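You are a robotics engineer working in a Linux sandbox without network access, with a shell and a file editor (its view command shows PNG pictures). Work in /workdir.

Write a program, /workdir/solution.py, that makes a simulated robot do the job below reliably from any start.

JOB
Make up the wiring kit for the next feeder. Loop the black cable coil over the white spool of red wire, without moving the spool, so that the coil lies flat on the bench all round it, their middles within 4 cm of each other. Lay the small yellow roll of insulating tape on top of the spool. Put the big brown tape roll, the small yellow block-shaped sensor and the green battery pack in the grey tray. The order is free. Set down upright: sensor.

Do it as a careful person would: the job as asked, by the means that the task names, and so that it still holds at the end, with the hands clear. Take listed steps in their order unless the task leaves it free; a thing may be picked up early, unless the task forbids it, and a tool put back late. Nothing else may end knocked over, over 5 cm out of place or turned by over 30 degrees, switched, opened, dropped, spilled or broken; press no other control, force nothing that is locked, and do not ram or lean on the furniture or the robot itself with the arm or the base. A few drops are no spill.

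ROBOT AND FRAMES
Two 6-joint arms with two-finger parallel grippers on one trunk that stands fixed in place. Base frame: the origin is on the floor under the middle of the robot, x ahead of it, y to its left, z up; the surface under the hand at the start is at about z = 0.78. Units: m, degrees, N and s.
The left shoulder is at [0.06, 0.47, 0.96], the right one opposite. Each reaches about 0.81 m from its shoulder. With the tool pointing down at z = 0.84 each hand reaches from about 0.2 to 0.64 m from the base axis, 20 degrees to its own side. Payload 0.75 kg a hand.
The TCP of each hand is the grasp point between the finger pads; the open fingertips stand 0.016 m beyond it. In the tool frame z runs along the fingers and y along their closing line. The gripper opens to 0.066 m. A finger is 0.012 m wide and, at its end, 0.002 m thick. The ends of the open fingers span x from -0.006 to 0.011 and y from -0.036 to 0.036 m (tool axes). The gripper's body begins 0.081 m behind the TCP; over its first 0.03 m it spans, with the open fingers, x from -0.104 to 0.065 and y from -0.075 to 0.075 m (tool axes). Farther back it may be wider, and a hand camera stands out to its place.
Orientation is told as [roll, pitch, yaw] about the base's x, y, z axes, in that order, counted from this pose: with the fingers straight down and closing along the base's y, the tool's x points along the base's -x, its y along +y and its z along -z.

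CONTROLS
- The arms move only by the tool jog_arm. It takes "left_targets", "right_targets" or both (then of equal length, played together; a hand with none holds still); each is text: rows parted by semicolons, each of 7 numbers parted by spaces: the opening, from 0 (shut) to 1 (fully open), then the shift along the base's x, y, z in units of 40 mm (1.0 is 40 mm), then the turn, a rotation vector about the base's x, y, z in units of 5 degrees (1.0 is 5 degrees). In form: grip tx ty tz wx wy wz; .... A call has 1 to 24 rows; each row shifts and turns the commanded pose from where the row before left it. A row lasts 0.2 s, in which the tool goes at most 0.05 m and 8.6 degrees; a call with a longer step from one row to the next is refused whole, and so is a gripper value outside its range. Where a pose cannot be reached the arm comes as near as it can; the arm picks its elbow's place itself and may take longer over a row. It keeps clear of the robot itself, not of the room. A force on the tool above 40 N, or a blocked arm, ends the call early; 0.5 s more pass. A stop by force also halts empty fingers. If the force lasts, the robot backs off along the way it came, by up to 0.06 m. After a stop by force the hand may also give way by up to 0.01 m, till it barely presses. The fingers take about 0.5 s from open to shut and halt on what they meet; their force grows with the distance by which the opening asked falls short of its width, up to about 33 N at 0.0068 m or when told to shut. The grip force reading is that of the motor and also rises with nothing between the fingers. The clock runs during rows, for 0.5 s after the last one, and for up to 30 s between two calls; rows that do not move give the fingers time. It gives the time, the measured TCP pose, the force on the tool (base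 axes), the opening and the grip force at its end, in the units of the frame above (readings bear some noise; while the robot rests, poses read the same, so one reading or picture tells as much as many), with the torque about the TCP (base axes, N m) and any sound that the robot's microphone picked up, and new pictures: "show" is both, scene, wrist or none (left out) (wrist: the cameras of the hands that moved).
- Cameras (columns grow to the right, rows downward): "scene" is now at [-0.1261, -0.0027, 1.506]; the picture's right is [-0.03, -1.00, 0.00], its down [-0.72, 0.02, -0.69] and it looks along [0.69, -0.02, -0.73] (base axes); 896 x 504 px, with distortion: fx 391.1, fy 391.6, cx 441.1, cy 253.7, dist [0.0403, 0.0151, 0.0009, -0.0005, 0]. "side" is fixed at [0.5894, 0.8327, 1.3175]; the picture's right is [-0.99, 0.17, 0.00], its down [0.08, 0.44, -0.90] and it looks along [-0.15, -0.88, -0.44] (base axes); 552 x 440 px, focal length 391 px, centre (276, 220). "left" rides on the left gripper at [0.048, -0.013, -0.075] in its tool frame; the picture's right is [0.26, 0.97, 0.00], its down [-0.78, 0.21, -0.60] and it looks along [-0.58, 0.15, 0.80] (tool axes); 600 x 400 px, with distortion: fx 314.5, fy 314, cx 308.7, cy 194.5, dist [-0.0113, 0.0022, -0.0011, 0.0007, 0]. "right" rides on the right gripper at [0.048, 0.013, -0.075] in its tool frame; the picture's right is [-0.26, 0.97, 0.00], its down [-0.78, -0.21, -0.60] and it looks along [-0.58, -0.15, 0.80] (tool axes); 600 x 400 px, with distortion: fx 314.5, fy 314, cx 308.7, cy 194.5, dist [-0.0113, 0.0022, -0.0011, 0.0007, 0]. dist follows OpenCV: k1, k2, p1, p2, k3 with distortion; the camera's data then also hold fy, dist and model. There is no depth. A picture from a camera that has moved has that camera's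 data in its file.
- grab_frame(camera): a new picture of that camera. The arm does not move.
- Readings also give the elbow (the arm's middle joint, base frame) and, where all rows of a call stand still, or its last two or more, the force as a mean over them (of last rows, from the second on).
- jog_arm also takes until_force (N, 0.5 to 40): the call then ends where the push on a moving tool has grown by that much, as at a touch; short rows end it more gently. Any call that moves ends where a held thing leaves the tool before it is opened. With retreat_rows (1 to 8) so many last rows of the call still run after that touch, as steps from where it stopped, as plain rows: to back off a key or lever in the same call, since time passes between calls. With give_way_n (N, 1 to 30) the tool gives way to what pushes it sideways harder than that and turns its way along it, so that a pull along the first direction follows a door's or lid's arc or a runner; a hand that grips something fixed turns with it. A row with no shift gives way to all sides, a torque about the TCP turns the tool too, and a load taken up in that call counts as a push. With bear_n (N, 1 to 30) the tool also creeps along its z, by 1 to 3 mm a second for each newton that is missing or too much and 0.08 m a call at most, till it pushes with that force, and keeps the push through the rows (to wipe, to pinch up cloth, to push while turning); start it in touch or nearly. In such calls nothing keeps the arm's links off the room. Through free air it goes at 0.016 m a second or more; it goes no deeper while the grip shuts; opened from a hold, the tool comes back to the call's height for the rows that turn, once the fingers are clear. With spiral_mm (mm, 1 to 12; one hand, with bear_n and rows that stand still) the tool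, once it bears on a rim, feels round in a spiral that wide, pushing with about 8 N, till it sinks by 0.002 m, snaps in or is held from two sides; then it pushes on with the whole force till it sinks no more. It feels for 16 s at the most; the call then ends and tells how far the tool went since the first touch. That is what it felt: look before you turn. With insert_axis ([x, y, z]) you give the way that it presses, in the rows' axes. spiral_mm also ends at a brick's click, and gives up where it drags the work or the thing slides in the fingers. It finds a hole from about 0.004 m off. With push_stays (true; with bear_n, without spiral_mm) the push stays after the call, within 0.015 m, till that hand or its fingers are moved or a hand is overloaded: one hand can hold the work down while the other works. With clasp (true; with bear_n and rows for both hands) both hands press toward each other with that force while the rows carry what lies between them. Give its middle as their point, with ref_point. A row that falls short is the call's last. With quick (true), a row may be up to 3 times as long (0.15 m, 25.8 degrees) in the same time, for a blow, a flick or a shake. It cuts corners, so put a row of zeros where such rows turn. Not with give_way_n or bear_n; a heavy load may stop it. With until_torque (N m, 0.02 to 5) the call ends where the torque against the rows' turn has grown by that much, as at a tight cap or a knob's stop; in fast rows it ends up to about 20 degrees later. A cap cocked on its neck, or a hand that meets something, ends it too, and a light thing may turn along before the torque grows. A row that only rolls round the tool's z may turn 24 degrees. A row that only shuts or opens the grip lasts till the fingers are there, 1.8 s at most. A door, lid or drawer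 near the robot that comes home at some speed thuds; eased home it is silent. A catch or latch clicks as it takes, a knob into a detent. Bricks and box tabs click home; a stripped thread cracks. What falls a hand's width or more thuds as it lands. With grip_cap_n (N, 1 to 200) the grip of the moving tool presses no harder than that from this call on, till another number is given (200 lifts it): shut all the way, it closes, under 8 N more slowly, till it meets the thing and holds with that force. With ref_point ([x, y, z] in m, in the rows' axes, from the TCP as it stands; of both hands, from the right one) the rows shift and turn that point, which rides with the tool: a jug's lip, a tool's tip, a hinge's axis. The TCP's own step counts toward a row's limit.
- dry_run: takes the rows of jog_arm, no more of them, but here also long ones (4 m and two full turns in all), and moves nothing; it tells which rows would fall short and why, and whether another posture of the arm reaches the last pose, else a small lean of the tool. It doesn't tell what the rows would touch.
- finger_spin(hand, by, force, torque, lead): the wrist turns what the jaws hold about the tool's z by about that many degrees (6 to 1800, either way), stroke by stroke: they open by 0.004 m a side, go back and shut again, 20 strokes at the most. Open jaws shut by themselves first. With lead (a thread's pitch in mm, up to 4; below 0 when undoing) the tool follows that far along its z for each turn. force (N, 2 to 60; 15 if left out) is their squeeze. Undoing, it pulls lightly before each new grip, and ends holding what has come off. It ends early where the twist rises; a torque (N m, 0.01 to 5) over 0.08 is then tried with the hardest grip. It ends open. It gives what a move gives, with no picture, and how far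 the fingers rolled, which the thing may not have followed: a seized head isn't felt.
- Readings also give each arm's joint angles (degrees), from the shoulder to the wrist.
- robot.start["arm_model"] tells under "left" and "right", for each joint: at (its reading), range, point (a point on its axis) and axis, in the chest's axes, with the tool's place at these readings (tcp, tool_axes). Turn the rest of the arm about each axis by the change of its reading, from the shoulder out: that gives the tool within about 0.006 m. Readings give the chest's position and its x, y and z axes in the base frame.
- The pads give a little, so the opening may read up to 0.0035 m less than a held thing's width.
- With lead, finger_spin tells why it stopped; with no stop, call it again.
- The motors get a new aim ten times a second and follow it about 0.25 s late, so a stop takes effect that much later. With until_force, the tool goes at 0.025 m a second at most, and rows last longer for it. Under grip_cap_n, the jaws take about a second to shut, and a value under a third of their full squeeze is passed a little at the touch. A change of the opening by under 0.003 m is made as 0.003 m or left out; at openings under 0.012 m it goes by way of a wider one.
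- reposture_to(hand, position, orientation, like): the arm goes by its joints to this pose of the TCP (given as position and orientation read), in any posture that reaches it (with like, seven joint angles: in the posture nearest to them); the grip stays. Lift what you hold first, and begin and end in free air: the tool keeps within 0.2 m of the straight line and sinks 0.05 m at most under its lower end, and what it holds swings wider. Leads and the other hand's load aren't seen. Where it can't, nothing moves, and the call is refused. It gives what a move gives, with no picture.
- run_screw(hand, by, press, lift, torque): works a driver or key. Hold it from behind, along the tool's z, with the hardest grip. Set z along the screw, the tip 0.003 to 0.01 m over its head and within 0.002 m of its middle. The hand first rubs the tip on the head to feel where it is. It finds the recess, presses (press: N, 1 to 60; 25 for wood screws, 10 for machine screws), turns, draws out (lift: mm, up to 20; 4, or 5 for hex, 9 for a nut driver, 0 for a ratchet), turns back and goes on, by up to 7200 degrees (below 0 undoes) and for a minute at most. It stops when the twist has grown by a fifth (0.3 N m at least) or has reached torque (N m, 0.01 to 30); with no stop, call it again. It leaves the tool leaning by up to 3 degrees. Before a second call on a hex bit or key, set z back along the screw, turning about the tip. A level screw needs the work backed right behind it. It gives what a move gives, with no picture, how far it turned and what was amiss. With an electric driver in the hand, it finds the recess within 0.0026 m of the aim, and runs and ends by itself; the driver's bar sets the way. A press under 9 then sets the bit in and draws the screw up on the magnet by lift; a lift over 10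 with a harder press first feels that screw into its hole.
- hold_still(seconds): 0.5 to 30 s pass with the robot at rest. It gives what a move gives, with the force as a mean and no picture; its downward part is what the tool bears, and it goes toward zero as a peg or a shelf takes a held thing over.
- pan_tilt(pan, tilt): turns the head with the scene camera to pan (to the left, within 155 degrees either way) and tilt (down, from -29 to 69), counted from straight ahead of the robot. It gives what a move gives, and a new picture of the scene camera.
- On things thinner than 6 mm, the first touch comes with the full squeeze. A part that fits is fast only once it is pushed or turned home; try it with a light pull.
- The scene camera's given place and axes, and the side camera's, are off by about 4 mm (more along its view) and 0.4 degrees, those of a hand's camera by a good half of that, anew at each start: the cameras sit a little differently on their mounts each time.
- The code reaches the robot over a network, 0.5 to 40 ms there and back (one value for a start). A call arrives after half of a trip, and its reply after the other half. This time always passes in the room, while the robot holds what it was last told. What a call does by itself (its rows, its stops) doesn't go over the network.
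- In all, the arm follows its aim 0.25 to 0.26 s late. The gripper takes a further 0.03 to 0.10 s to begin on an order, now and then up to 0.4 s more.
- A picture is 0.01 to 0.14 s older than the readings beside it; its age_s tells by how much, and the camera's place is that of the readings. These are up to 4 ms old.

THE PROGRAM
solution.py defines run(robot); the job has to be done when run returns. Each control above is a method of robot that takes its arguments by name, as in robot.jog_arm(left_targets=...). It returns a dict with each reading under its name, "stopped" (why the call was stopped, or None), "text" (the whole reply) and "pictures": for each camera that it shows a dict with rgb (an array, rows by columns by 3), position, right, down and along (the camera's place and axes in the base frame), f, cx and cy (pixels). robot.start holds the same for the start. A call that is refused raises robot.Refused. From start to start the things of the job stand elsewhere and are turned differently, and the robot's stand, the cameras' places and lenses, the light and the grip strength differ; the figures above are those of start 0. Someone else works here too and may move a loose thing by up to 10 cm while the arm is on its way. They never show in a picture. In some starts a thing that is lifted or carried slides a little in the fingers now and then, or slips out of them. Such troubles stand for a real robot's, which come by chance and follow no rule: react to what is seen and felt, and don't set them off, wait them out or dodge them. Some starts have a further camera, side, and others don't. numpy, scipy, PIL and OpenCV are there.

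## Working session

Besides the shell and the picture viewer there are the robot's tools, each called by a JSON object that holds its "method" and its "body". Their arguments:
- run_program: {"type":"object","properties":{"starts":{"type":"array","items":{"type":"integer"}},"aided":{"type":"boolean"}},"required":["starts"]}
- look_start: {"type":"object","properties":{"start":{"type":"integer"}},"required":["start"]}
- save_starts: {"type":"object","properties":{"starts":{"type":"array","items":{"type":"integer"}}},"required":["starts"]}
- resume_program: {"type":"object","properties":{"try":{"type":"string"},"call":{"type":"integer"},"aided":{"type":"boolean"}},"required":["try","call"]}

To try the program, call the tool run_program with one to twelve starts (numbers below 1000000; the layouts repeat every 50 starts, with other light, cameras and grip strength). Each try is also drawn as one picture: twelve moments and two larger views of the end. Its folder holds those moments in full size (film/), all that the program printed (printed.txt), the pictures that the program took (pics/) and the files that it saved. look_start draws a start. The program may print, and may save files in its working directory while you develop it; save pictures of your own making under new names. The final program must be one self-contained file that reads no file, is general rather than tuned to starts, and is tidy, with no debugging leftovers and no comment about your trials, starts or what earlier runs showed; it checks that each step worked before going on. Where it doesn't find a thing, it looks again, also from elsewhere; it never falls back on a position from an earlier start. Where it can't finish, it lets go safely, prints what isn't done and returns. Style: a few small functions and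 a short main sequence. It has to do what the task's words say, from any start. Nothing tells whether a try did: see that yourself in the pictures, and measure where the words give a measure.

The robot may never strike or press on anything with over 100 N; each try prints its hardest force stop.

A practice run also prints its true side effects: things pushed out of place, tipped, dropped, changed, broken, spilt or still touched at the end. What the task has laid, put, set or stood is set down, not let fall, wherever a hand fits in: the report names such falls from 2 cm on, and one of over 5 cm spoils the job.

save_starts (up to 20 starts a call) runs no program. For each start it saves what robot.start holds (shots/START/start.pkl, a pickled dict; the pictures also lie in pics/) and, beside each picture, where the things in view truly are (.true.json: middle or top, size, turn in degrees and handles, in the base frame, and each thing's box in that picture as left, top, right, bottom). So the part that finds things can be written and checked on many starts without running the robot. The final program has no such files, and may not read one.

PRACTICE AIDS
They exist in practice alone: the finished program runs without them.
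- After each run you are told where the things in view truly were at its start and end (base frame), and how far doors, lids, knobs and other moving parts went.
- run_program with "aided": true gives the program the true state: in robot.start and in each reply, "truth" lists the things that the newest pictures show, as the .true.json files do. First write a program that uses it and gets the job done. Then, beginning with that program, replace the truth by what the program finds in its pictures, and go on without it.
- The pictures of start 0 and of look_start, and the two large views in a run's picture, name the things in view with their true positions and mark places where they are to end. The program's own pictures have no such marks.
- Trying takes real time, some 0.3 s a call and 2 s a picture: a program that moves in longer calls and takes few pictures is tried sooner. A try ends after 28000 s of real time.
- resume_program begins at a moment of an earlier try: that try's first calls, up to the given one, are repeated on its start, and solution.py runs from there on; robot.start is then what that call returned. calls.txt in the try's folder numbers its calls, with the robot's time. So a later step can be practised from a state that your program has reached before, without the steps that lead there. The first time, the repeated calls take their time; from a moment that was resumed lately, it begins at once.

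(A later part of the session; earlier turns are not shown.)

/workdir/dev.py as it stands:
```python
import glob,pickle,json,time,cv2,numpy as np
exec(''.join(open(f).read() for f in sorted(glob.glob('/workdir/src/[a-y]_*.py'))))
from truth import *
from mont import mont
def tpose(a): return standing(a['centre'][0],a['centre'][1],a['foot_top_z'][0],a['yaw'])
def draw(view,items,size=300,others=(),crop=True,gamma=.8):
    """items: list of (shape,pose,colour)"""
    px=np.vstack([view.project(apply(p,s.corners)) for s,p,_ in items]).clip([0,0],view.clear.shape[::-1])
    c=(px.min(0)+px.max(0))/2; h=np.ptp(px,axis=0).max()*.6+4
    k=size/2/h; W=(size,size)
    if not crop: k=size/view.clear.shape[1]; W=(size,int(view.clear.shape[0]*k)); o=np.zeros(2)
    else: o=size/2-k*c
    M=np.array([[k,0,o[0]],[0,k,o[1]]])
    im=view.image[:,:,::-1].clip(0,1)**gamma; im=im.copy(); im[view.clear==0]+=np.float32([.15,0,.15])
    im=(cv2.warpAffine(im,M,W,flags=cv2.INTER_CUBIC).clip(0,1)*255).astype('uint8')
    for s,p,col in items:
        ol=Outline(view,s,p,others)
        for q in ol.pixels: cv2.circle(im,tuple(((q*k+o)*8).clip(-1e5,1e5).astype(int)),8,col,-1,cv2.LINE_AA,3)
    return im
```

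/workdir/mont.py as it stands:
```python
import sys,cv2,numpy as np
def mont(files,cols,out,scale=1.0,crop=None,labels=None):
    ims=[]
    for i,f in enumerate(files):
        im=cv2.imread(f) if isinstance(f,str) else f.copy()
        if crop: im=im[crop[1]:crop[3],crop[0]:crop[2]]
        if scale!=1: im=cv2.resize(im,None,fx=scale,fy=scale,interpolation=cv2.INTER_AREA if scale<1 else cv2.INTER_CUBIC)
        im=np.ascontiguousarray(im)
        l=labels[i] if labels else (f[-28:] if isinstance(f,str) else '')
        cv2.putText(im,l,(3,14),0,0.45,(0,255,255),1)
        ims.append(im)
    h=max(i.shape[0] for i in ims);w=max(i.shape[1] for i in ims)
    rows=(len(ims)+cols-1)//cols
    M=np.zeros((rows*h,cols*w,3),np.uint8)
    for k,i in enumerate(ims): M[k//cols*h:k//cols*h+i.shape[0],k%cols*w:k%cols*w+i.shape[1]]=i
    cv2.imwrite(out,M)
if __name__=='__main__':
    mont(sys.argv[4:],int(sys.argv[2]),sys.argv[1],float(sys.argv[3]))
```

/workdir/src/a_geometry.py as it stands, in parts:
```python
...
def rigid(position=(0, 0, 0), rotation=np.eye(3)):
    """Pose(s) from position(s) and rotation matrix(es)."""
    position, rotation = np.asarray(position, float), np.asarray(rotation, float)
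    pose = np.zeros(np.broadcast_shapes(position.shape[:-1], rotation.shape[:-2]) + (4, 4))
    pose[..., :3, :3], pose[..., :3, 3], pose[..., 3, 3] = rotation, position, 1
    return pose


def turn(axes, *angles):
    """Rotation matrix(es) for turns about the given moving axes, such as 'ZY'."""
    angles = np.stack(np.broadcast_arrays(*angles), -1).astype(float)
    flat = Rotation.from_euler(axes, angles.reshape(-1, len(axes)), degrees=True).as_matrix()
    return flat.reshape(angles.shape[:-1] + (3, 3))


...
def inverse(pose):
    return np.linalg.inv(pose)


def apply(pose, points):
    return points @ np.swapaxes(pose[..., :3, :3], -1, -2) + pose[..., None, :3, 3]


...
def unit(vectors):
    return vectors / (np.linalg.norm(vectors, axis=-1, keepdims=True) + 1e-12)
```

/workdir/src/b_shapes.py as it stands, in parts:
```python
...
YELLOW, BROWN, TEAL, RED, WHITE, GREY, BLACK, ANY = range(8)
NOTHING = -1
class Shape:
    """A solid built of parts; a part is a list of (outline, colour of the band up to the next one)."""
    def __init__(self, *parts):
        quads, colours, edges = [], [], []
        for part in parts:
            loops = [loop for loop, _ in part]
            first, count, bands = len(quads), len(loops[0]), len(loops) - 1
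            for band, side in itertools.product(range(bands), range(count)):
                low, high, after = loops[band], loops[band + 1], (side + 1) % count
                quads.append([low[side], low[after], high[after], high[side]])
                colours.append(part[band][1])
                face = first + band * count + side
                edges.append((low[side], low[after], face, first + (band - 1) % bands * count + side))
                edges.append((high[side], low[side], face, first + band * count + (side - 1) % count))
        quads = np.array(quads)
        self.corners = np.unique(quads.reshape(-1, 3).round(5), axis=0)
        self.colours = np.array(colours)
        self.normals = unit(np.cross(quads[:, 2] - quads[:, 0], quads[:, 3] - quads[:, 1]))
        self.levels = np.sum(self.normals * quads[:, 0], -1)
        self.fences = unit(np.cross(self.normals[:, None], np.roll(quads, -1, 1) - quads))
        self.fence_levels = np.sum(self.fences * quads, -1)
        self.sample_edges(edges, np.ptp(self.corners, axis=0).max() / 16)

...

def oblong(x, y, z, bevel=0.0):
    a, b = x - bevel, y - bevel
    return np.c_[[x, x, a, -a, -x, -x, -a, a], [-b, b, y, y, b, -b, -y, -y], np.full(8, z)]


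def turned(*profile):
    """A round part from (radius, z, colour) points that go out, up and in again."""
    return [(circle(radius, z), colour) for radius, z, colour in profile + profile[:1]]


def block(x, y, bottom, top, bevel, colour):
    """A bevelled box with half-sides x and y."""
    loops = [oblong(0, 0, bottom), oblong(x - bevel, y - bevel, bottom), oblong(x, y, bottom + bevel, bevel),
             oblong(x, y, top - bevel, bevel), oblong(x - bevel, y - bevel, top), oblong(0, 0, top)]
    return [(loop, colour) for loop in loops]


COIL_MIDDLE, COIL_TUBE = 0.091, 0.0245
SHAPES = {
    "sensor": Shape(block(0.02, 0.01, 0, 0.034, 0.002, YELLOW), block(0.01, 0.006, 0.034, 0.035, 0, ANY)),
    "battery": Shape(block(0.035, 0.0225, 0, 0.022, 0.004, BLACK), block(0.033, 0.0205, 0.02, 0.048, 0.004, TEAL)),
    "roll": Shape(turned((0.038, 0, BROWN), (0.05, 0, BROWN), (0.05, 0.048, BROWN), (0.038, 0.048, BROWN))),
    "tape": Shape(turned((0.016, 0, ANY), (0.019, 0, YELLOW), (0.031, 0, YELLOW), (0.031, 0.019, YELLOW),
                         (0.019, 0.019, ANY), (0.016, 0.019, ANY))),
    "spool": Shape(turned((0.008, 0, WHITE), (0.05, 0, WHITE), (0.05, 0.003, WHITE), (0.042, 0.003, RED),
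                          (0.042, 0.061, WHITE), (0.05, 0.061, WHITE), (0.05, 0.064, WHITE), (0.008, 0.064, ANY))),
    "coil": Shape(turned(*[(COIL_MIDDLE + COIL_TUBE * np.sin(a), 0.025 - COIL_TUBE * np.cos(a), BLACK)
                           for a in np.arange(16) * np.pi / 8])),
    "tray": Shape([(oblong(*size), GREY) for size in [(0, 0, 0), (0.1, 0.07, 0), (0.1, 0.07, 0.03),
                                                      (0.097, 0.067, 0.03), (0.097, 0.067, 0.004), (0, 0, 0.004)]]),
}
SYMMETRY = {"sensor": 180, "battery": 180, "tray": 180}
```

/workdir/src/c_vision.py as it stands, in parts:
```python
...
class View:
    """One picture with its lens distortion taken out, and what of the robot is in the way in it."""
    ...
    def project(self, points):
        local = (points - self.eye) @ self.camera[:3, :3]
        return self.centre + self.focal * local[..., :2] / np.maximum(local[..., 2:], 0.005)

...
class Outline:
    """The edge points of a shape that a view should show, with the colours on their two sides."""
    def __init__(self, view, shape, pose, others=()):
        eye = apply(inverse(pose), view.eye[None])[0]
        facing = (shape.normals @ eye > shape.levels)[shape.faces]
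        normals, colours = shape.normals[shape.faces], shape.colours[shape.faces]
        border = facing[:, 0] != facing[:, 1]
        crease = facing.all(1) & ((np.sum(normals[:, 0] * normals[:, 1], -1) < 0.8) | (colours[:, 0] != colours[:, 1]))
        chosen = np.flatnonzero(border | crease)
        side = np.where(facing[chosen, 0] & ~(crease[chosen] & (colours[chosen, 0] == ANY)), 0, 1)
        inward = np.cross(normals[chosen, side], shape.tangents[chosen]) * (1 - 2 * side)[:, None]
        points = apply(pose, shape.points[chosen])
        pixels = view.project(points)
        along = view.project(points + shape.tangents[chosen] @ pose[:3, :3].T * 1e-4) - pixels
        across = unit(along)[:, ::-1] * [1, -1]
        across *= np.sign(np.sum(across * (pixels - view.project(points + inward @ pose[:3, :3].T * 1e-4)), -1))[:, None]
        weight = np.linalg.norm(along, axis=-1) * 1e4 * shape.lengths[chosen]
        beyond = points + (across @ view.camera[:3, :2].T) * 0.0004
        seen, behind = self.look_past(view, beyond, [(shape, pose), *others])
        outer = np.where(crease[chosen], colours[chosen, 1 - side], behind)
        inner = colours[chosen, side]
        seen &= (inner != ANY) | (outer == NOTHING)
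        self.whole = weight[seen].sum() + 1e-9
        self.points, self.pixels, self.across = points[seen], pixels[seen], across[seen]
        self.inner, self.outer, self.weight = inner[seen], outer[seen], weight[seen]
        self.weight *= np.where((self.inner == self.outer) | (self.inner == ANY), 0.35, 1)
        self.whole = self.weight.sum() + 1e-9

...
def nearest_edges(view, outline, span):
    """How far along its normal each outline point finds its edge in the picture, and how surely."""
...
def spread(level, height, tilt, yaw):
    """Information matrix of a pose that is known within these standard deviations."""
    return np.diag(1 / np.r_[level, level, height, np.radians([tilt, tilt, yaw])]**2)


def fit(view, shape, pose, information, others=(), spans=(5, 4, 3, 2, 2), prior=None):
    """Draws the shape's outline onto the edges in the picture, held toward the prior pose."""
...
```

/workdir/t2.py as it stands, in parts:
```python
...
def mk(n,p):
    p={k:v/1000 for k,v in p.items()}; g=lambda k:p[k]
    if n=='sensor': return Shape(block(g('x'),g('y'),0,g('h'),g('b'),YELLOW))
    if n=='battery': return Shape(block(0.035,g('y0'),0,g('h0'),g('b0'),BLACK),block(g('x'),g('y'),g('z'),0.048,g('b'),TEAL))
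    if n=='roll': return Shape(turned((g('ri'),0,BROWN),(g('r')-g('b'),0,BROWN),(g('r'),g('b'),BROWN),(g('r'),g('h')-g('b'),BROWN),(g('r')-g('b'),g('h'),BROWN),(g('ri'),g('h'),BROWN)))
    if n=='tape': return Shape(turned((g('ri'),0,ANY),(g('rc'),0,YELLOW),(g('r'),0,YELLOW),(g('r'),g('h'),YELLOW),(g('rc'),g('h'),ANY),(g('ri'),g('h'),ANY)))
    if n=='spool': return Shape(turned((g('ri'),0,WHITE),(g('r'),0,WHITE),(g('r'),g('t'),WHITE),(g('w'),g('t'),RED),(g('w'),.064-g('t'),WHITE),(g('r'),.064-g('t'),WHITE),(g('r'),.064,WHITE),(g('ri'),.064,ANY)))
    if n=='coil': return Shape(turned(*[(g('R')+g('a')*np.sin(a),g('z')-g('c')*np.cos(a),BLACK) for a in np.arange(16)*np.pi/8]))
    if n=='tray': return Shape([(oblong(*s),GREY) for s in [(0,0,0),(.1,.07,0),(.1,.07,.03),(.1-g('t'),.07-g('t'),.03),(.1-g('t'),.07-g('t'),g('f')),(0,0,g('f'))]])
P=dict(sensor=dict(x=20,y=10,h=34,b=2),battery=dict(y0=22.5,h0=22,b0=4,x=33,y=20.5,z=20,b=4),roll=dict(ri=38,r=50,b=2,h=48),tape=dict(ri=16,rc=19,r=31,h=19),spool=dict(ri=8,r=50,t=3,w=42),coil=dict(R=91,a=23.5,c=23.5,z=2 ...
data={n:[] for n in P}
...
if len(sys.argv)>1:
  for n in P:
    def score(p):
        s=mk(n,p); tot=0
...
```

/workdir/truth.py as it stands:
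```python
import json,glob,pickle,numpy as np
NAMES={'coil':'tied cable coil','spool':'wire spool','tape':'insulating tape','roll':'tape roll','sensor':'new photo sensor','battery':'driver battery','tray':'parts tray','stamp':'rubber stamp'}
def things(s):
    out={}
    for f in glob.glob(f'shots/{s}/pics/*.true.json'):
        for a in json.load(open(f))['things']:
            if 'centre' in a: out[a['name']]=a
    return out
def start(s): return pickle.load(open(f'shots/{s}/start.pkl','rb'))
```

```bash
cd /workdir; python3 - <<'E'
s=open('src/b_shapes.py').read()
s=s.replace("""            if length > 1e-5 and abs(self.normals[pair[0]] @ self.normals[pair[1]]) < 0.9999 \\
                    and np.abs(self.normals[pair]).max(1).min() > 0.1:
""","""            flush = self.normals[pair[0]] @ self.normals[pair[1]] > 0.9999 and np.ptp(self.colours[pair]) == 0
            if length > 1e-5 and not flush and self.normals[pair].any(1).all():
""")
s=s.replace("self.normals = unit(np.cross(quads[:, 2] - quads[:, 0], quads[:, 3] - quads[:, 1]))","self.normals = unit(np.cross(quads[:, 2] - quads[:, 0], quads[:, 3] - quads[:, 1]).round(12))")
open('src/b_shapes.py','w').write(s)
s=open('src/c_vision.py').read()
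s=s.replace("seen &= (inner != ANY) | (outer == NOTHING)\n        self.whole = weight[seen].sum() + 1e-9\n","seen &= (inner != ANY) | (outer != ANY)\n")
open('src/c_vision.py','w').write(s)
s=open('t2.py').read()
s=s.replace("Shape(block(g('x'),g('y'),0,g('h'),g('b'),YELLOW))","Shape(block(g('x'),.01,0,g('h'),g('b'),YELLOW),block(g('px'),g('py'),g('h'),g('h')+g('ph'),0,ANY))")
s=s.replace("sensor=dict(x=20,y=10,h=34,b=2)","sensor=dict(x=20,h=33,b=2,px=10,py=6,ph=1)")
s=s.replace("block(0.035,g('y0'),","block(0.035,.0225,").replace("dict(y0=22.5,h0=22,b0=4,x=33,y=20.5,z=20,b=4)","dict(h0=22,b0=5,x=33.75,y=21.5,z=20,b=5)")
s=s.replace("spool=dict(ri=8,r=50,t=3,w=42)","spool=dict(ri=9,r=49.5,t=3,w=44.5)").replace("  for n in P:\n","  for n in ('sensor','battery','tape'):\n")
open('t2.py','w').write(s)
E
python3 t2.py dims
cat > t3.py <<'E'
from dev import *
from scipy.optimize import least_squares
DOWN=np.diag([-1.,1,-1])
def fingers(p,w):
    parts=[]
    for s in (-1,1):
        loops=[]
        for z,xa,xb,t in ((p['z1'],p['a1'],p['b1'],p['t1']),(p['z0'],p['a0'],p['b0'],p['t0'])):
            loops.append(oblong((xb-xa)/2000,t/2000,z/1000)+[(xa+xb)/2000,s*(w/2+(p['g']+t/2)/1000),0])
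        c=[np.tile(l.mean(0),(8,1)) for l in loops]
        parts.append([(l,BLACK) for l in (c[0],loops[0],loops[1],c[1])])
    return Shape(*parts)
p=dict(z1=-10,a1=-17,b1=20,t1=14,z0=16,a0=-4,b0=8,t0=2,g=0)
views=[]
for s in range(0,40,2):
    d=start(s)
    for h in ('left','right'):
        T=rigid(d[h+'_position'],turn('ZYX',*d[h+'_orientation'][::-1])@DOWN)
        views.append((View(d['pictures'][h]),T,d[h+'_gripper_width'],h))
log=pickle.load(open('runs/003_start0/log.pkl','rb'))
for tag,d,_ in log:
    if tag in('g1','g0.75','g0.5','g0.25'):
        h='left';T=rigid(d[h+'_position'],turn('ZYX',*d[h+'_orientation'][::-1])@DOWN); views.append((View(d['pictures'][h]),T,d[h+'_gripper_width'],'x'))
poses=[v[1] for v in views]
def score(p,upd=False):
    tot=0;cache={};res=[]
    for i,(v,T,w,h) in enumerate(views):
        k=round(w,4); s=cache.get(k) or cache.setdefault(k,fingers(p,w))
        f=fit(v,s,poses[i],spread(.002,.002,.3,.3),spans=(20,12,8,4,3) if upd else (4,3),prior=T)
        if upd: poses[i]=f.pose
        ol=Outline(v,s,f.pose); o,st,fr=nearest_edges(v,ol,5); m=(ol.outer==NOTHING)&(apply(inverse(f.pose),ol.points)[:,2]>-.009)
        tot+=(st*ol.weight*m*np.exp(-.5*(o/1.2)**2)).sum()/(ol.weight*m).sum(); res.append((inverse(T)@f.pose)[:3,3]*1000)
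    res=np.array(res[:40])
    if upd: print('mean off',res[::2].mean(0).round(1),res[1::2].mean(0).round(1),'sd',res.std(0).round(1))
    return tot/len(views)-.01*np.sum(res.mean(0)**2)
score(p,True)
for st in (2,2,1,1,.5,.5,.25):
    score(p,True); best=score(p)
    for k in p:
        if k=='z1': continue
        for sg in (1,-1):
            q=dict(p); q[k]+=sg*st; sc=score(q)
            if sc>best+.001: best,p=sc,q; break
    print(round(best,3),p,flush=True)
score(p,True)
mont([draw(v,[(fingers(p,w),poses[i],(0,0,255))],600,crop=False,gamma=.5)[60:300] for i,(v,T,w,h) in enumerate(views) if i in (0,1,4,7,41,42)],3,'v/a.png')
E
python3 t3.py
```

```text
sensor 18 0.565 0.573 {'x': 19.75, 'h': 32.5, 'b': 2, 'px': 10, 'py': 6, 'ph': 1}
battery 18 0.508 0.527 {'h0': 20.5, 'b0': 7.5, 'x': 33.75, 'y': 21.5, 'z': 19, 'b': 5}
tape 14 0.46 0.753 {'ri': 16.75, 'rc': 20, 'r': 30.75, 'h': 18.5}
mean off [-1.   0.2 -1.2] [-0.7 -0.  -0.3] sd [1.3 1.1 1.6]
mean off [-0.7  0.1 -1.9] [-0.6  0.1 -0.4] sd [1.8 1.2 2. ]
0.26 {'z1': -10, 'a1': -15, 'b1': 22, 't1': 12, 'z0': 16, 'a0': -2, 'b0': 8, 't0': 2, 'g': 0}
mean off [-1.7  0.1 -2. ] [-0.9  0.1 -1.2] sd [2.5 1.5 1.9]
0.215 {'z1': -10, 'a1': -15, 'b1': 24, 't1': 14, 'z0': 16, 'a0': 0, 'b0': 10, 't0': 2, 'g': 0}
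mean off [-2.5  0.1 -1.9] [-1.8  0.3 -1.3] sd [2.9 1.6 2. ]
0.19 {'z1': -10, 'a1': -14, 'b1': 25, 't1': 14, 'z0': 16, 'a0': -1, 'b0': 10, 't0': 2, 'g': 0}
mean off [-2.   0.2 -2.1] [-2.1  0.5 -1.3] sd [3.3 1.7 2.1]
0.149 {'z1': -10, 'a1': -13, 'b1': 25, 't1': 14, 'z0': 16, 'a0': -1, 'b0': 9, 't0': 2, 'g': 0}
mean off [-1.7  0.3 -2.3] [-2.1  0.3 -1.4] sd [3.3 1.6 2.2]
0.153 {'z1': -10, 'a1': -12.5, 'b1': 25, 't1': 14, 'z0': 16, 'a0': -1, 'b0': 9, 't0': 2, 'g': 0}
mean off [-1.5  0.4 -2.4] [-1.9  0.3 -1.5] sd [3.4 1.6 2.2]
0.139 {'z1': -10, 'a1': -12.0, 'b1': 25.5, 't1': 14, 'z0': 16, 'a0': -1, 'b0': 9, 't0': 2, 'g': 0}
mean off [-2.   0.2 -2.3] [-2.3  0.4 -1.4] sd [3.5 1.5 2. ]
0.13 {'z1': -10, 'a1': -12.25, 'b1': 25.75, 't1': 14.25, 'z0': 16, 'a0': -1, 'b0': 8.75, 't0': 2, 'g': 0}
mean off [-2.2  0.3 -2.2] [-2.6  0.4 -1.3] sd [3.5 1.5 2. ]/workdir/t3.py:32: RuntimeWarning: invalid value encountered in scalar divide
  tot+=(st*ol.weight*m*np.exp(-.5*(o/1.2)**2)).sum()/(ol.weight*m).sum(); res.append((inverse(T)@f.pose)[:3,3]*1000)
```

View /workdir/v/a.png

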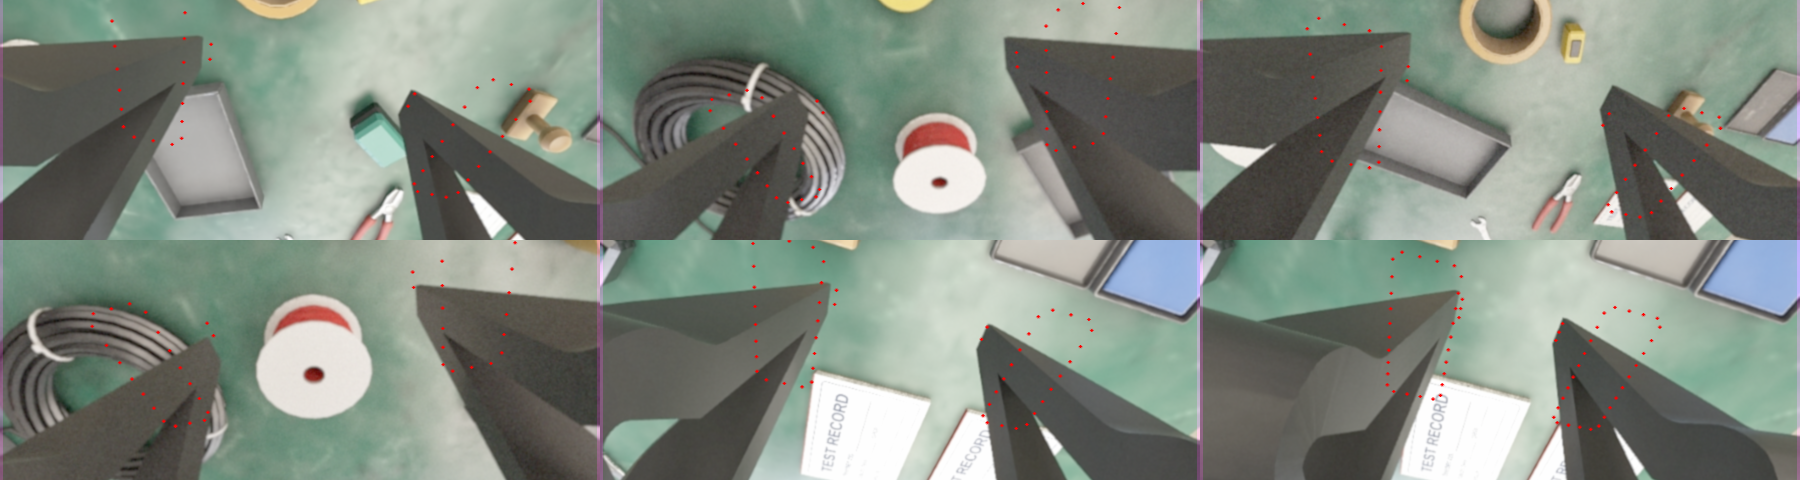

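```bash
cd /workdir; cat > t4.py <<'E'
from dev import *
DOWN=np.diag([-1.,1,-1])
ims=[]
acc={}
for s in range(40):
    d=start(s)
    for h,sg in (('left',1),('right',-1)):
        if d[h+'_gripper_width']<.065: continue
        T=rigid(d[h+'_position'],turn('ZYX',*d[h+'_orientation'][::-1])@DOWN)
        v=View(d['pictures'][h])
        X,Z=np.meshgrid(np.arange(-50,50,.25),np.arange(-70,30,.25))
        P=np.stack([X/1000,X*0+sg*.033,Z/1000],-1).reshape(-1,3)
        px=v.project(apply(T,P)).reshape(400,400,2).astype('float32')
        im=cv2.remap(v.image[:,:,::-1].copy(),px,None,cv2.INTER_LINEAR)
        acc.setdefault(h,[]).append(im)
def grid(im):
    im=(np.clip(im*2.5,0,1)**.8*255).astype('uint8').copy()
    for k in range(0,400,40): cv2.line(im,(k,0),(k,400),(255,0,0) if k!=200 else (0,0,255),1); cv2.line(im,(0,k),(400,k),(255,0,0) if k!=280 else (0,0,255),1)
    return im
mont([grid(acc['left'][0]),grid(acc['left'][2]),grid(np.median(acc['left'],0)),grid(np.median(acc['right'],0))],4,'v/a.png')
E
python3 t4.py
```

```text
(no output)
```

View /workdir/v/a.png

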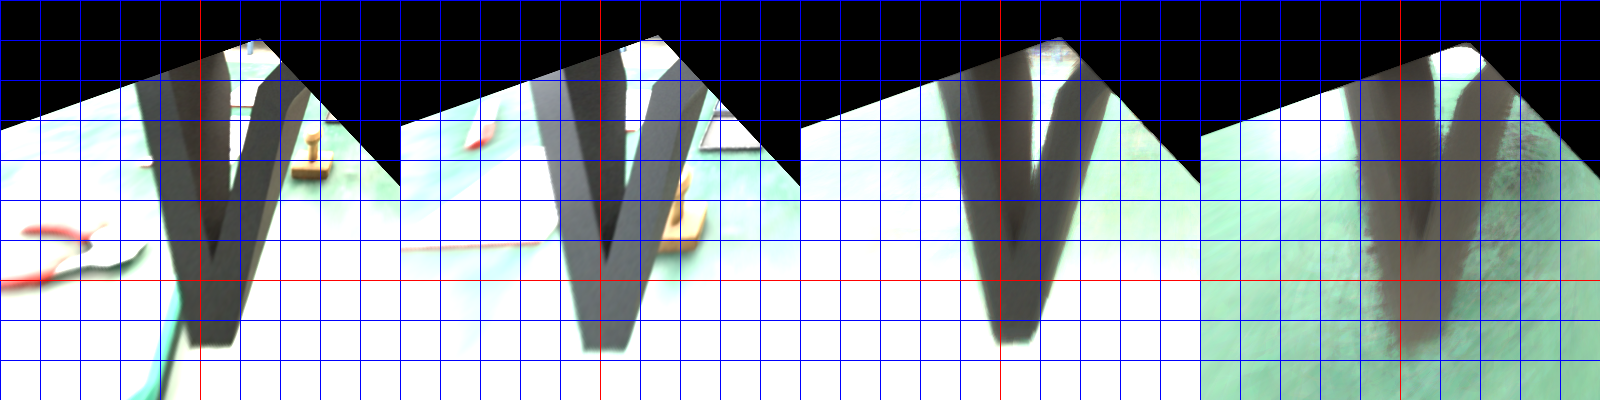

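```bash
cd /workdir; sed -i "s/^p=dict(z1=.*/p=dict(z1=-22,a1=-10.5,b1=16.5,t1=15,z0=16,a0=-2,b0=8.5,t0=1.5,g=0)/; s/>-.009/>-.021/; s/for st in (2,2,1,1,.5,.5,.25)/for st in (1,1,.5,.5,.25,.25)/; s/    if upd: print('mean/    if upd and st==.25: print('mean/; s/^score(p,True)$/st=0;score(p,True)/" t3.py; python3 t3.py
```

```text
Traceback (most recent call last):
  File "/workdir/t3.py", line 36, in <module>
    st=0;score(p,True)
         ~~~~~^^^^^^^^
  File "/workdir/t3.py", line 34, in score
    if upd and st==.25: print('mean off',res[::2].mean(0).round(1),res[1::2].mean(0).round(1),'sd',res.std(0).round(1))
               ^^^^^^^
ValueError: The truth value of an array with more than one element is ambiguous. Use a.any() or a.all()
```

View /workdir/v/a.png

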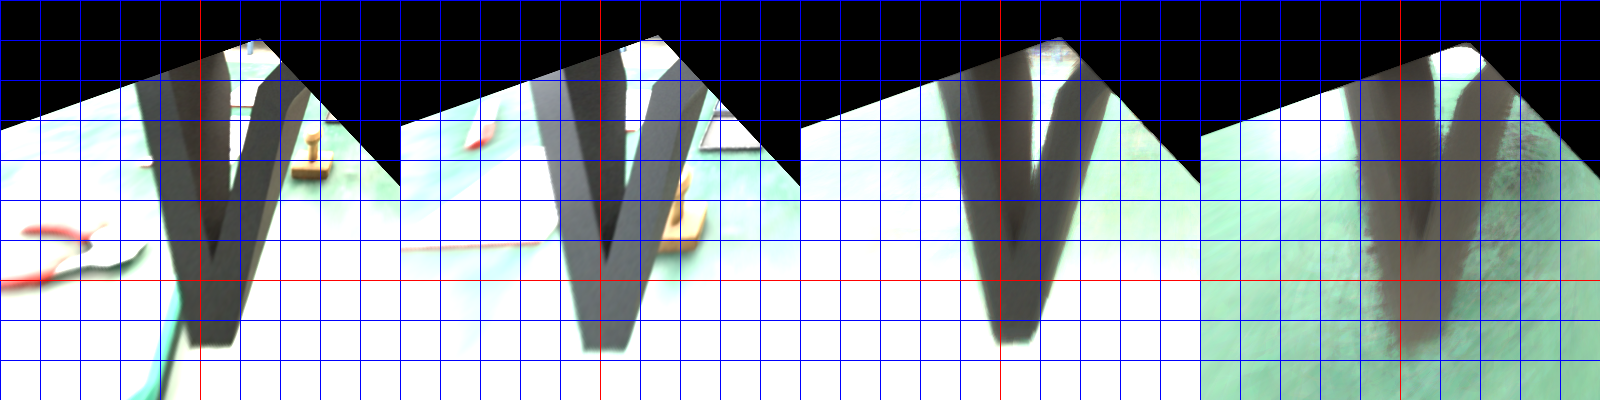

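```bash
cd /workdir; sed -i "s/if upd and st==.25:/if upd and STEP==.25:/; s/^st=0;score/STEP=0;score/; s/^for st in (1,1,.5,.5,.25,.25):/for STEP in (1,1,.5,.5,.25,.25):\n    st=STEP/" t3.py; sed -i '$!b' t3.py; python3 t3.py
```

```text
0.263 {'z1': -22, 'a1': -9.5, 'b1': 16.5, 't1': 16, 'z0': 16, 'a0': -1, 'b0': 8.5, 't0': 0.5, 'g': 0}
0.266 {'z1': -22, 'a1': -10.5, 'b1': 15.5, 't1': 16, 'z0': 16, 'a0': -1, 'b0': 8.5, 't0': 0.5, 'g': 0}
0.258 {'z1': -22, 'a1': -11.0, 'b1': 16.0, 't1': 16, 'z0': 15.5, 'a0': -1, 'b0': 8.5, 't0': 0.5, 'g': 0}
0.248 {'z1': -22, 'a1': -10.5, 'b1': 16.0, 't1': 16.5, 'z0': 16.0, 'a0': -1, 'b0': 8.5, 't0': 0.5, 'g': 0}
mean off [-1.5 -0.  -2.5] [-0.3 -0.  -0.1] sd [2.2 1.6 2.8]
0.255 {'z1': -22, 'a1': -10.5, 'b1': 16.25, 't1': 16.5, 'z0': 15.75, 'a0': -0.75, 'b0': 8.25, 't0': 0.25, 'g': 0}
mean off [-1.5  0.2 -2.5] [-0.6 -0.1 -0. ] sd [2.3 1.6 2.9]
0.262 {'z1': -22, 'a1': -10.75, 'b1': 16.5, 't1': 16.75, 'z0': 15.75, 'a0': -1.0, 'b0': 8.25, 't0': 0.25, 'g': 0}/workdir/t3.py:32: RuntimeWarning: invalid value encountered in scalar divide
  tot+=(st*ol.weight*m*np.exp(-.5*(o/1.2)**2)).sum()/(ol.weight*m).sum(); res.append((inverse(T)@f.pose)[:3,3]*1000)
```

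View /workdir/v/a.png

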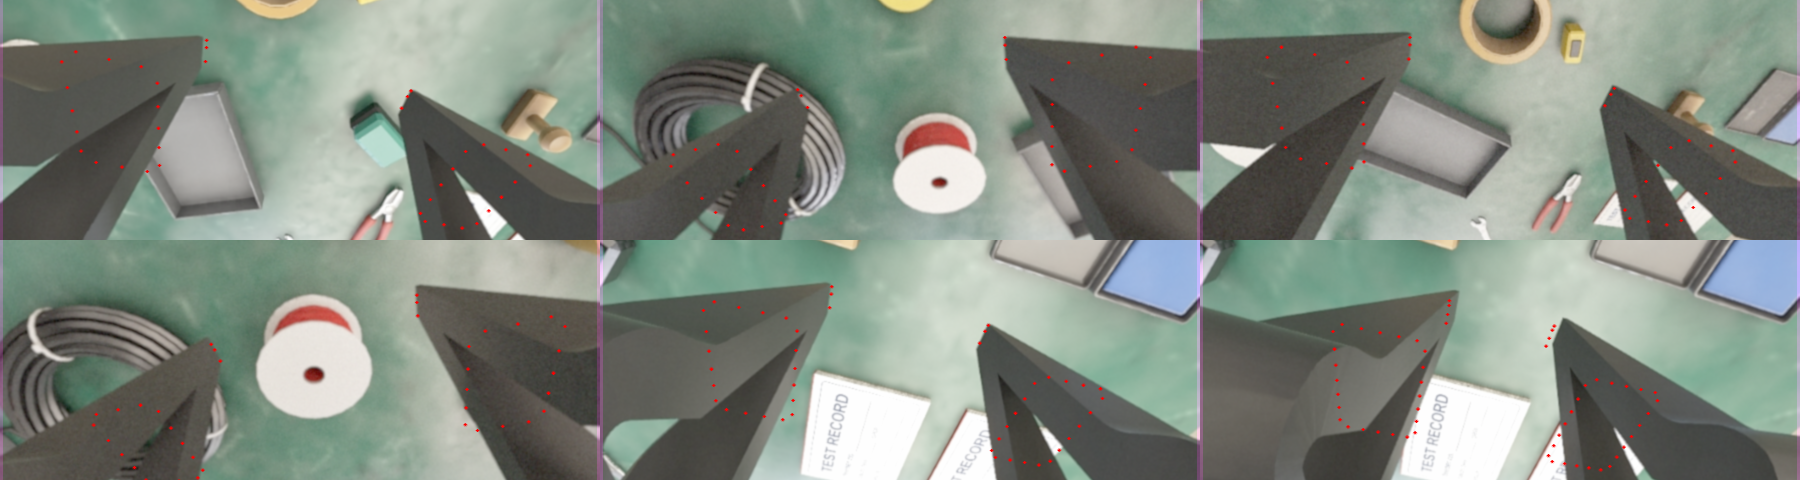

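```bash
cd /workdir; python3 - <<'E'
s=open('src/b_shapes.py').read()
a=s.index('def oblong'); b=s.index('def turned')
s=s[:a]+'''def oblong(x, y, z):
    return np.array([[x, -y, z], [x, y, z], [-x, y, z], [-x, -y, z]], float)


def octagon(x, y, z, cut):
    return np.c_[[x, x, x - cut, cut - x, -x, -x, cut - x, x - cut], [cut - y, y - cut, y, y, y - cut, cut - y, -y, -y], [z] * 8]


'''+s[b:]
a=s.index('def block'); b=s.index('SYMMETRY')
s=s[:a]+'''def block(x, y, bottom, top, bevel, colour):
    """A bevelled box with half-sides x and y."""
    sizes = [(0, 0, bottom, 0), (x - bevel, y - bevel, bottom, 0), (x, y, bottom + bevel, bevel),
             (x, y, top - bevel, bevel), (x - bevel, y - bevel, top, 0), (0, 0, top, 0)]
    return [(octagon(*size), colour) for size in sizes]


def stacked(colour, *sizes):
    """A part with sharp corners, from (half-side x, half-side y, z) going out, up and in again."""
    return [(oblong(*size), colour) for size in sizes]


COIL_MIDDLE, COIL_TUBE = 0.091, 0.0235
SHAPES = {
    "sensor": Shape(block(0.0198, 0.01, 0, 0.0328, 0.002, YELLOW),
                    stacked(ANY, (0, 0, 0.0328), (0.01, 0.006, 0.0328), (0.01, 0.006, 0.034), (0, 0, 0.034))),
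    "battery": Shape(block(0.035, 0.0225, 0, 0.021, 0.005, BLACK), block(0.0338, 0.0215, 0.019, 0.048, 0.005, TEAL)),
    "roll": Shape(turned((0.0375, 0, BROWN), (0.0485, 0, BROWN), (0.0503, 0.002, BROWN), (0.0503, 0.046, BROWN),
                         (0.0485, 0.048, BROWN), (0.0375, 0.048, BROWN))),
    "tape": Shape(turned((0.0168, 0, ANY), (0.02, 0, YELLOW), (0.0309, 0, YELLOW), (0.0309, 0.0188, YELLOW),
                         (0.02, 0.0188, ANY), (0.0168, 0.0188, ANY))),
    "spool": Shape(turned((0.009, 0, WHITE), (0.0498, 0, WHITE), (0.0498, 0.003, WHITE), (0.0445, 0.003, RED),
                          (0.0445, 0.061, WHITE), (0.0498, 0.061, WHITE), (0.0498, 0.064, WHITE), (0.009, 0.064, ANY))),
    "coil": Shape(turned(*[(COIL_MIDDLE + COIL_TUBE * np.sin(a), 0.025 - COIL_TUBE * np.cos(a), BLACK)
                           for a in np.arange(16) * np.pi / 8])),
    "tray": Shape(stacked(GREY, (0, 0, 0), (0.1, 0.07, 0), (0.1, 0.07, 0.03), (0.097, 0.067, 0.03),
                          (0.097, 0.067, 0.004), (0, 0, 0.004))),
}
'''+s[b:]
open('src/b_shapes.py','w').write(s)
E
sed -i "s/(8,1)) for l/(4,1)) for l/; s/^p=dict(z1=.*/p=dict(z1=-22,a1=-10.5,b1=16.5,t1=16,z0=16,a0=-2,b0=8.5,t0=1,g=0)/" t3.py;  python3 t3.py
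```

```text
0.287 {'z1': -22, 'a1': -9.5, 'b1': 16.5, 't1': 16, 'z0': 16, 'a0': -1, 'b0': 8.5, 't0': 0, 'g': 0}
0.307 {'z1': -22, 'a1': -8.5, 'b1': 16.5, 't1': 16, 'z0': 16, 'a0': -1, 'b0': 8.5, 't0': 0, 'g': 0}
0.322 {'z1': -22, 'a1': -8.0, 'b1': 16.5, 't1': 16, 'z0': 16, 'a0': -1, 'b0': 8.5, 't0': 0, 'g': 0}
0.326 {'z1': -22, 'a1': -8.0, 'b1': 16.5, 't1': 15.5, 'z0': 16, 'a0': -1, 'b0': 8.5, 't0': 0, 'g': 0}
mean off [ 0.8 -1.  -1.6] [0.1 0.1 0.1] sd [2.  1.5 2.1]
0.332 {'z1': -22, 'a1': -7.75, 'b1': 16.5, 't1': 15.5, 'z0': 15.75, 'a0': -1, 'b0': 8.5, 't0': 0, 'g': 0}
mean off [ 0.7 -1.1 -1.4] [0.1 0.2 0.5] sd [2.  1.5 2.2]
0.339 {'z1': -22, 'a1': -7.75, 'b1': 16.5, 't1': 15.5, 'z0': 15.75, 'a0': -1, 'b0': 8.5, 't0': 0, 'g': 0}
```

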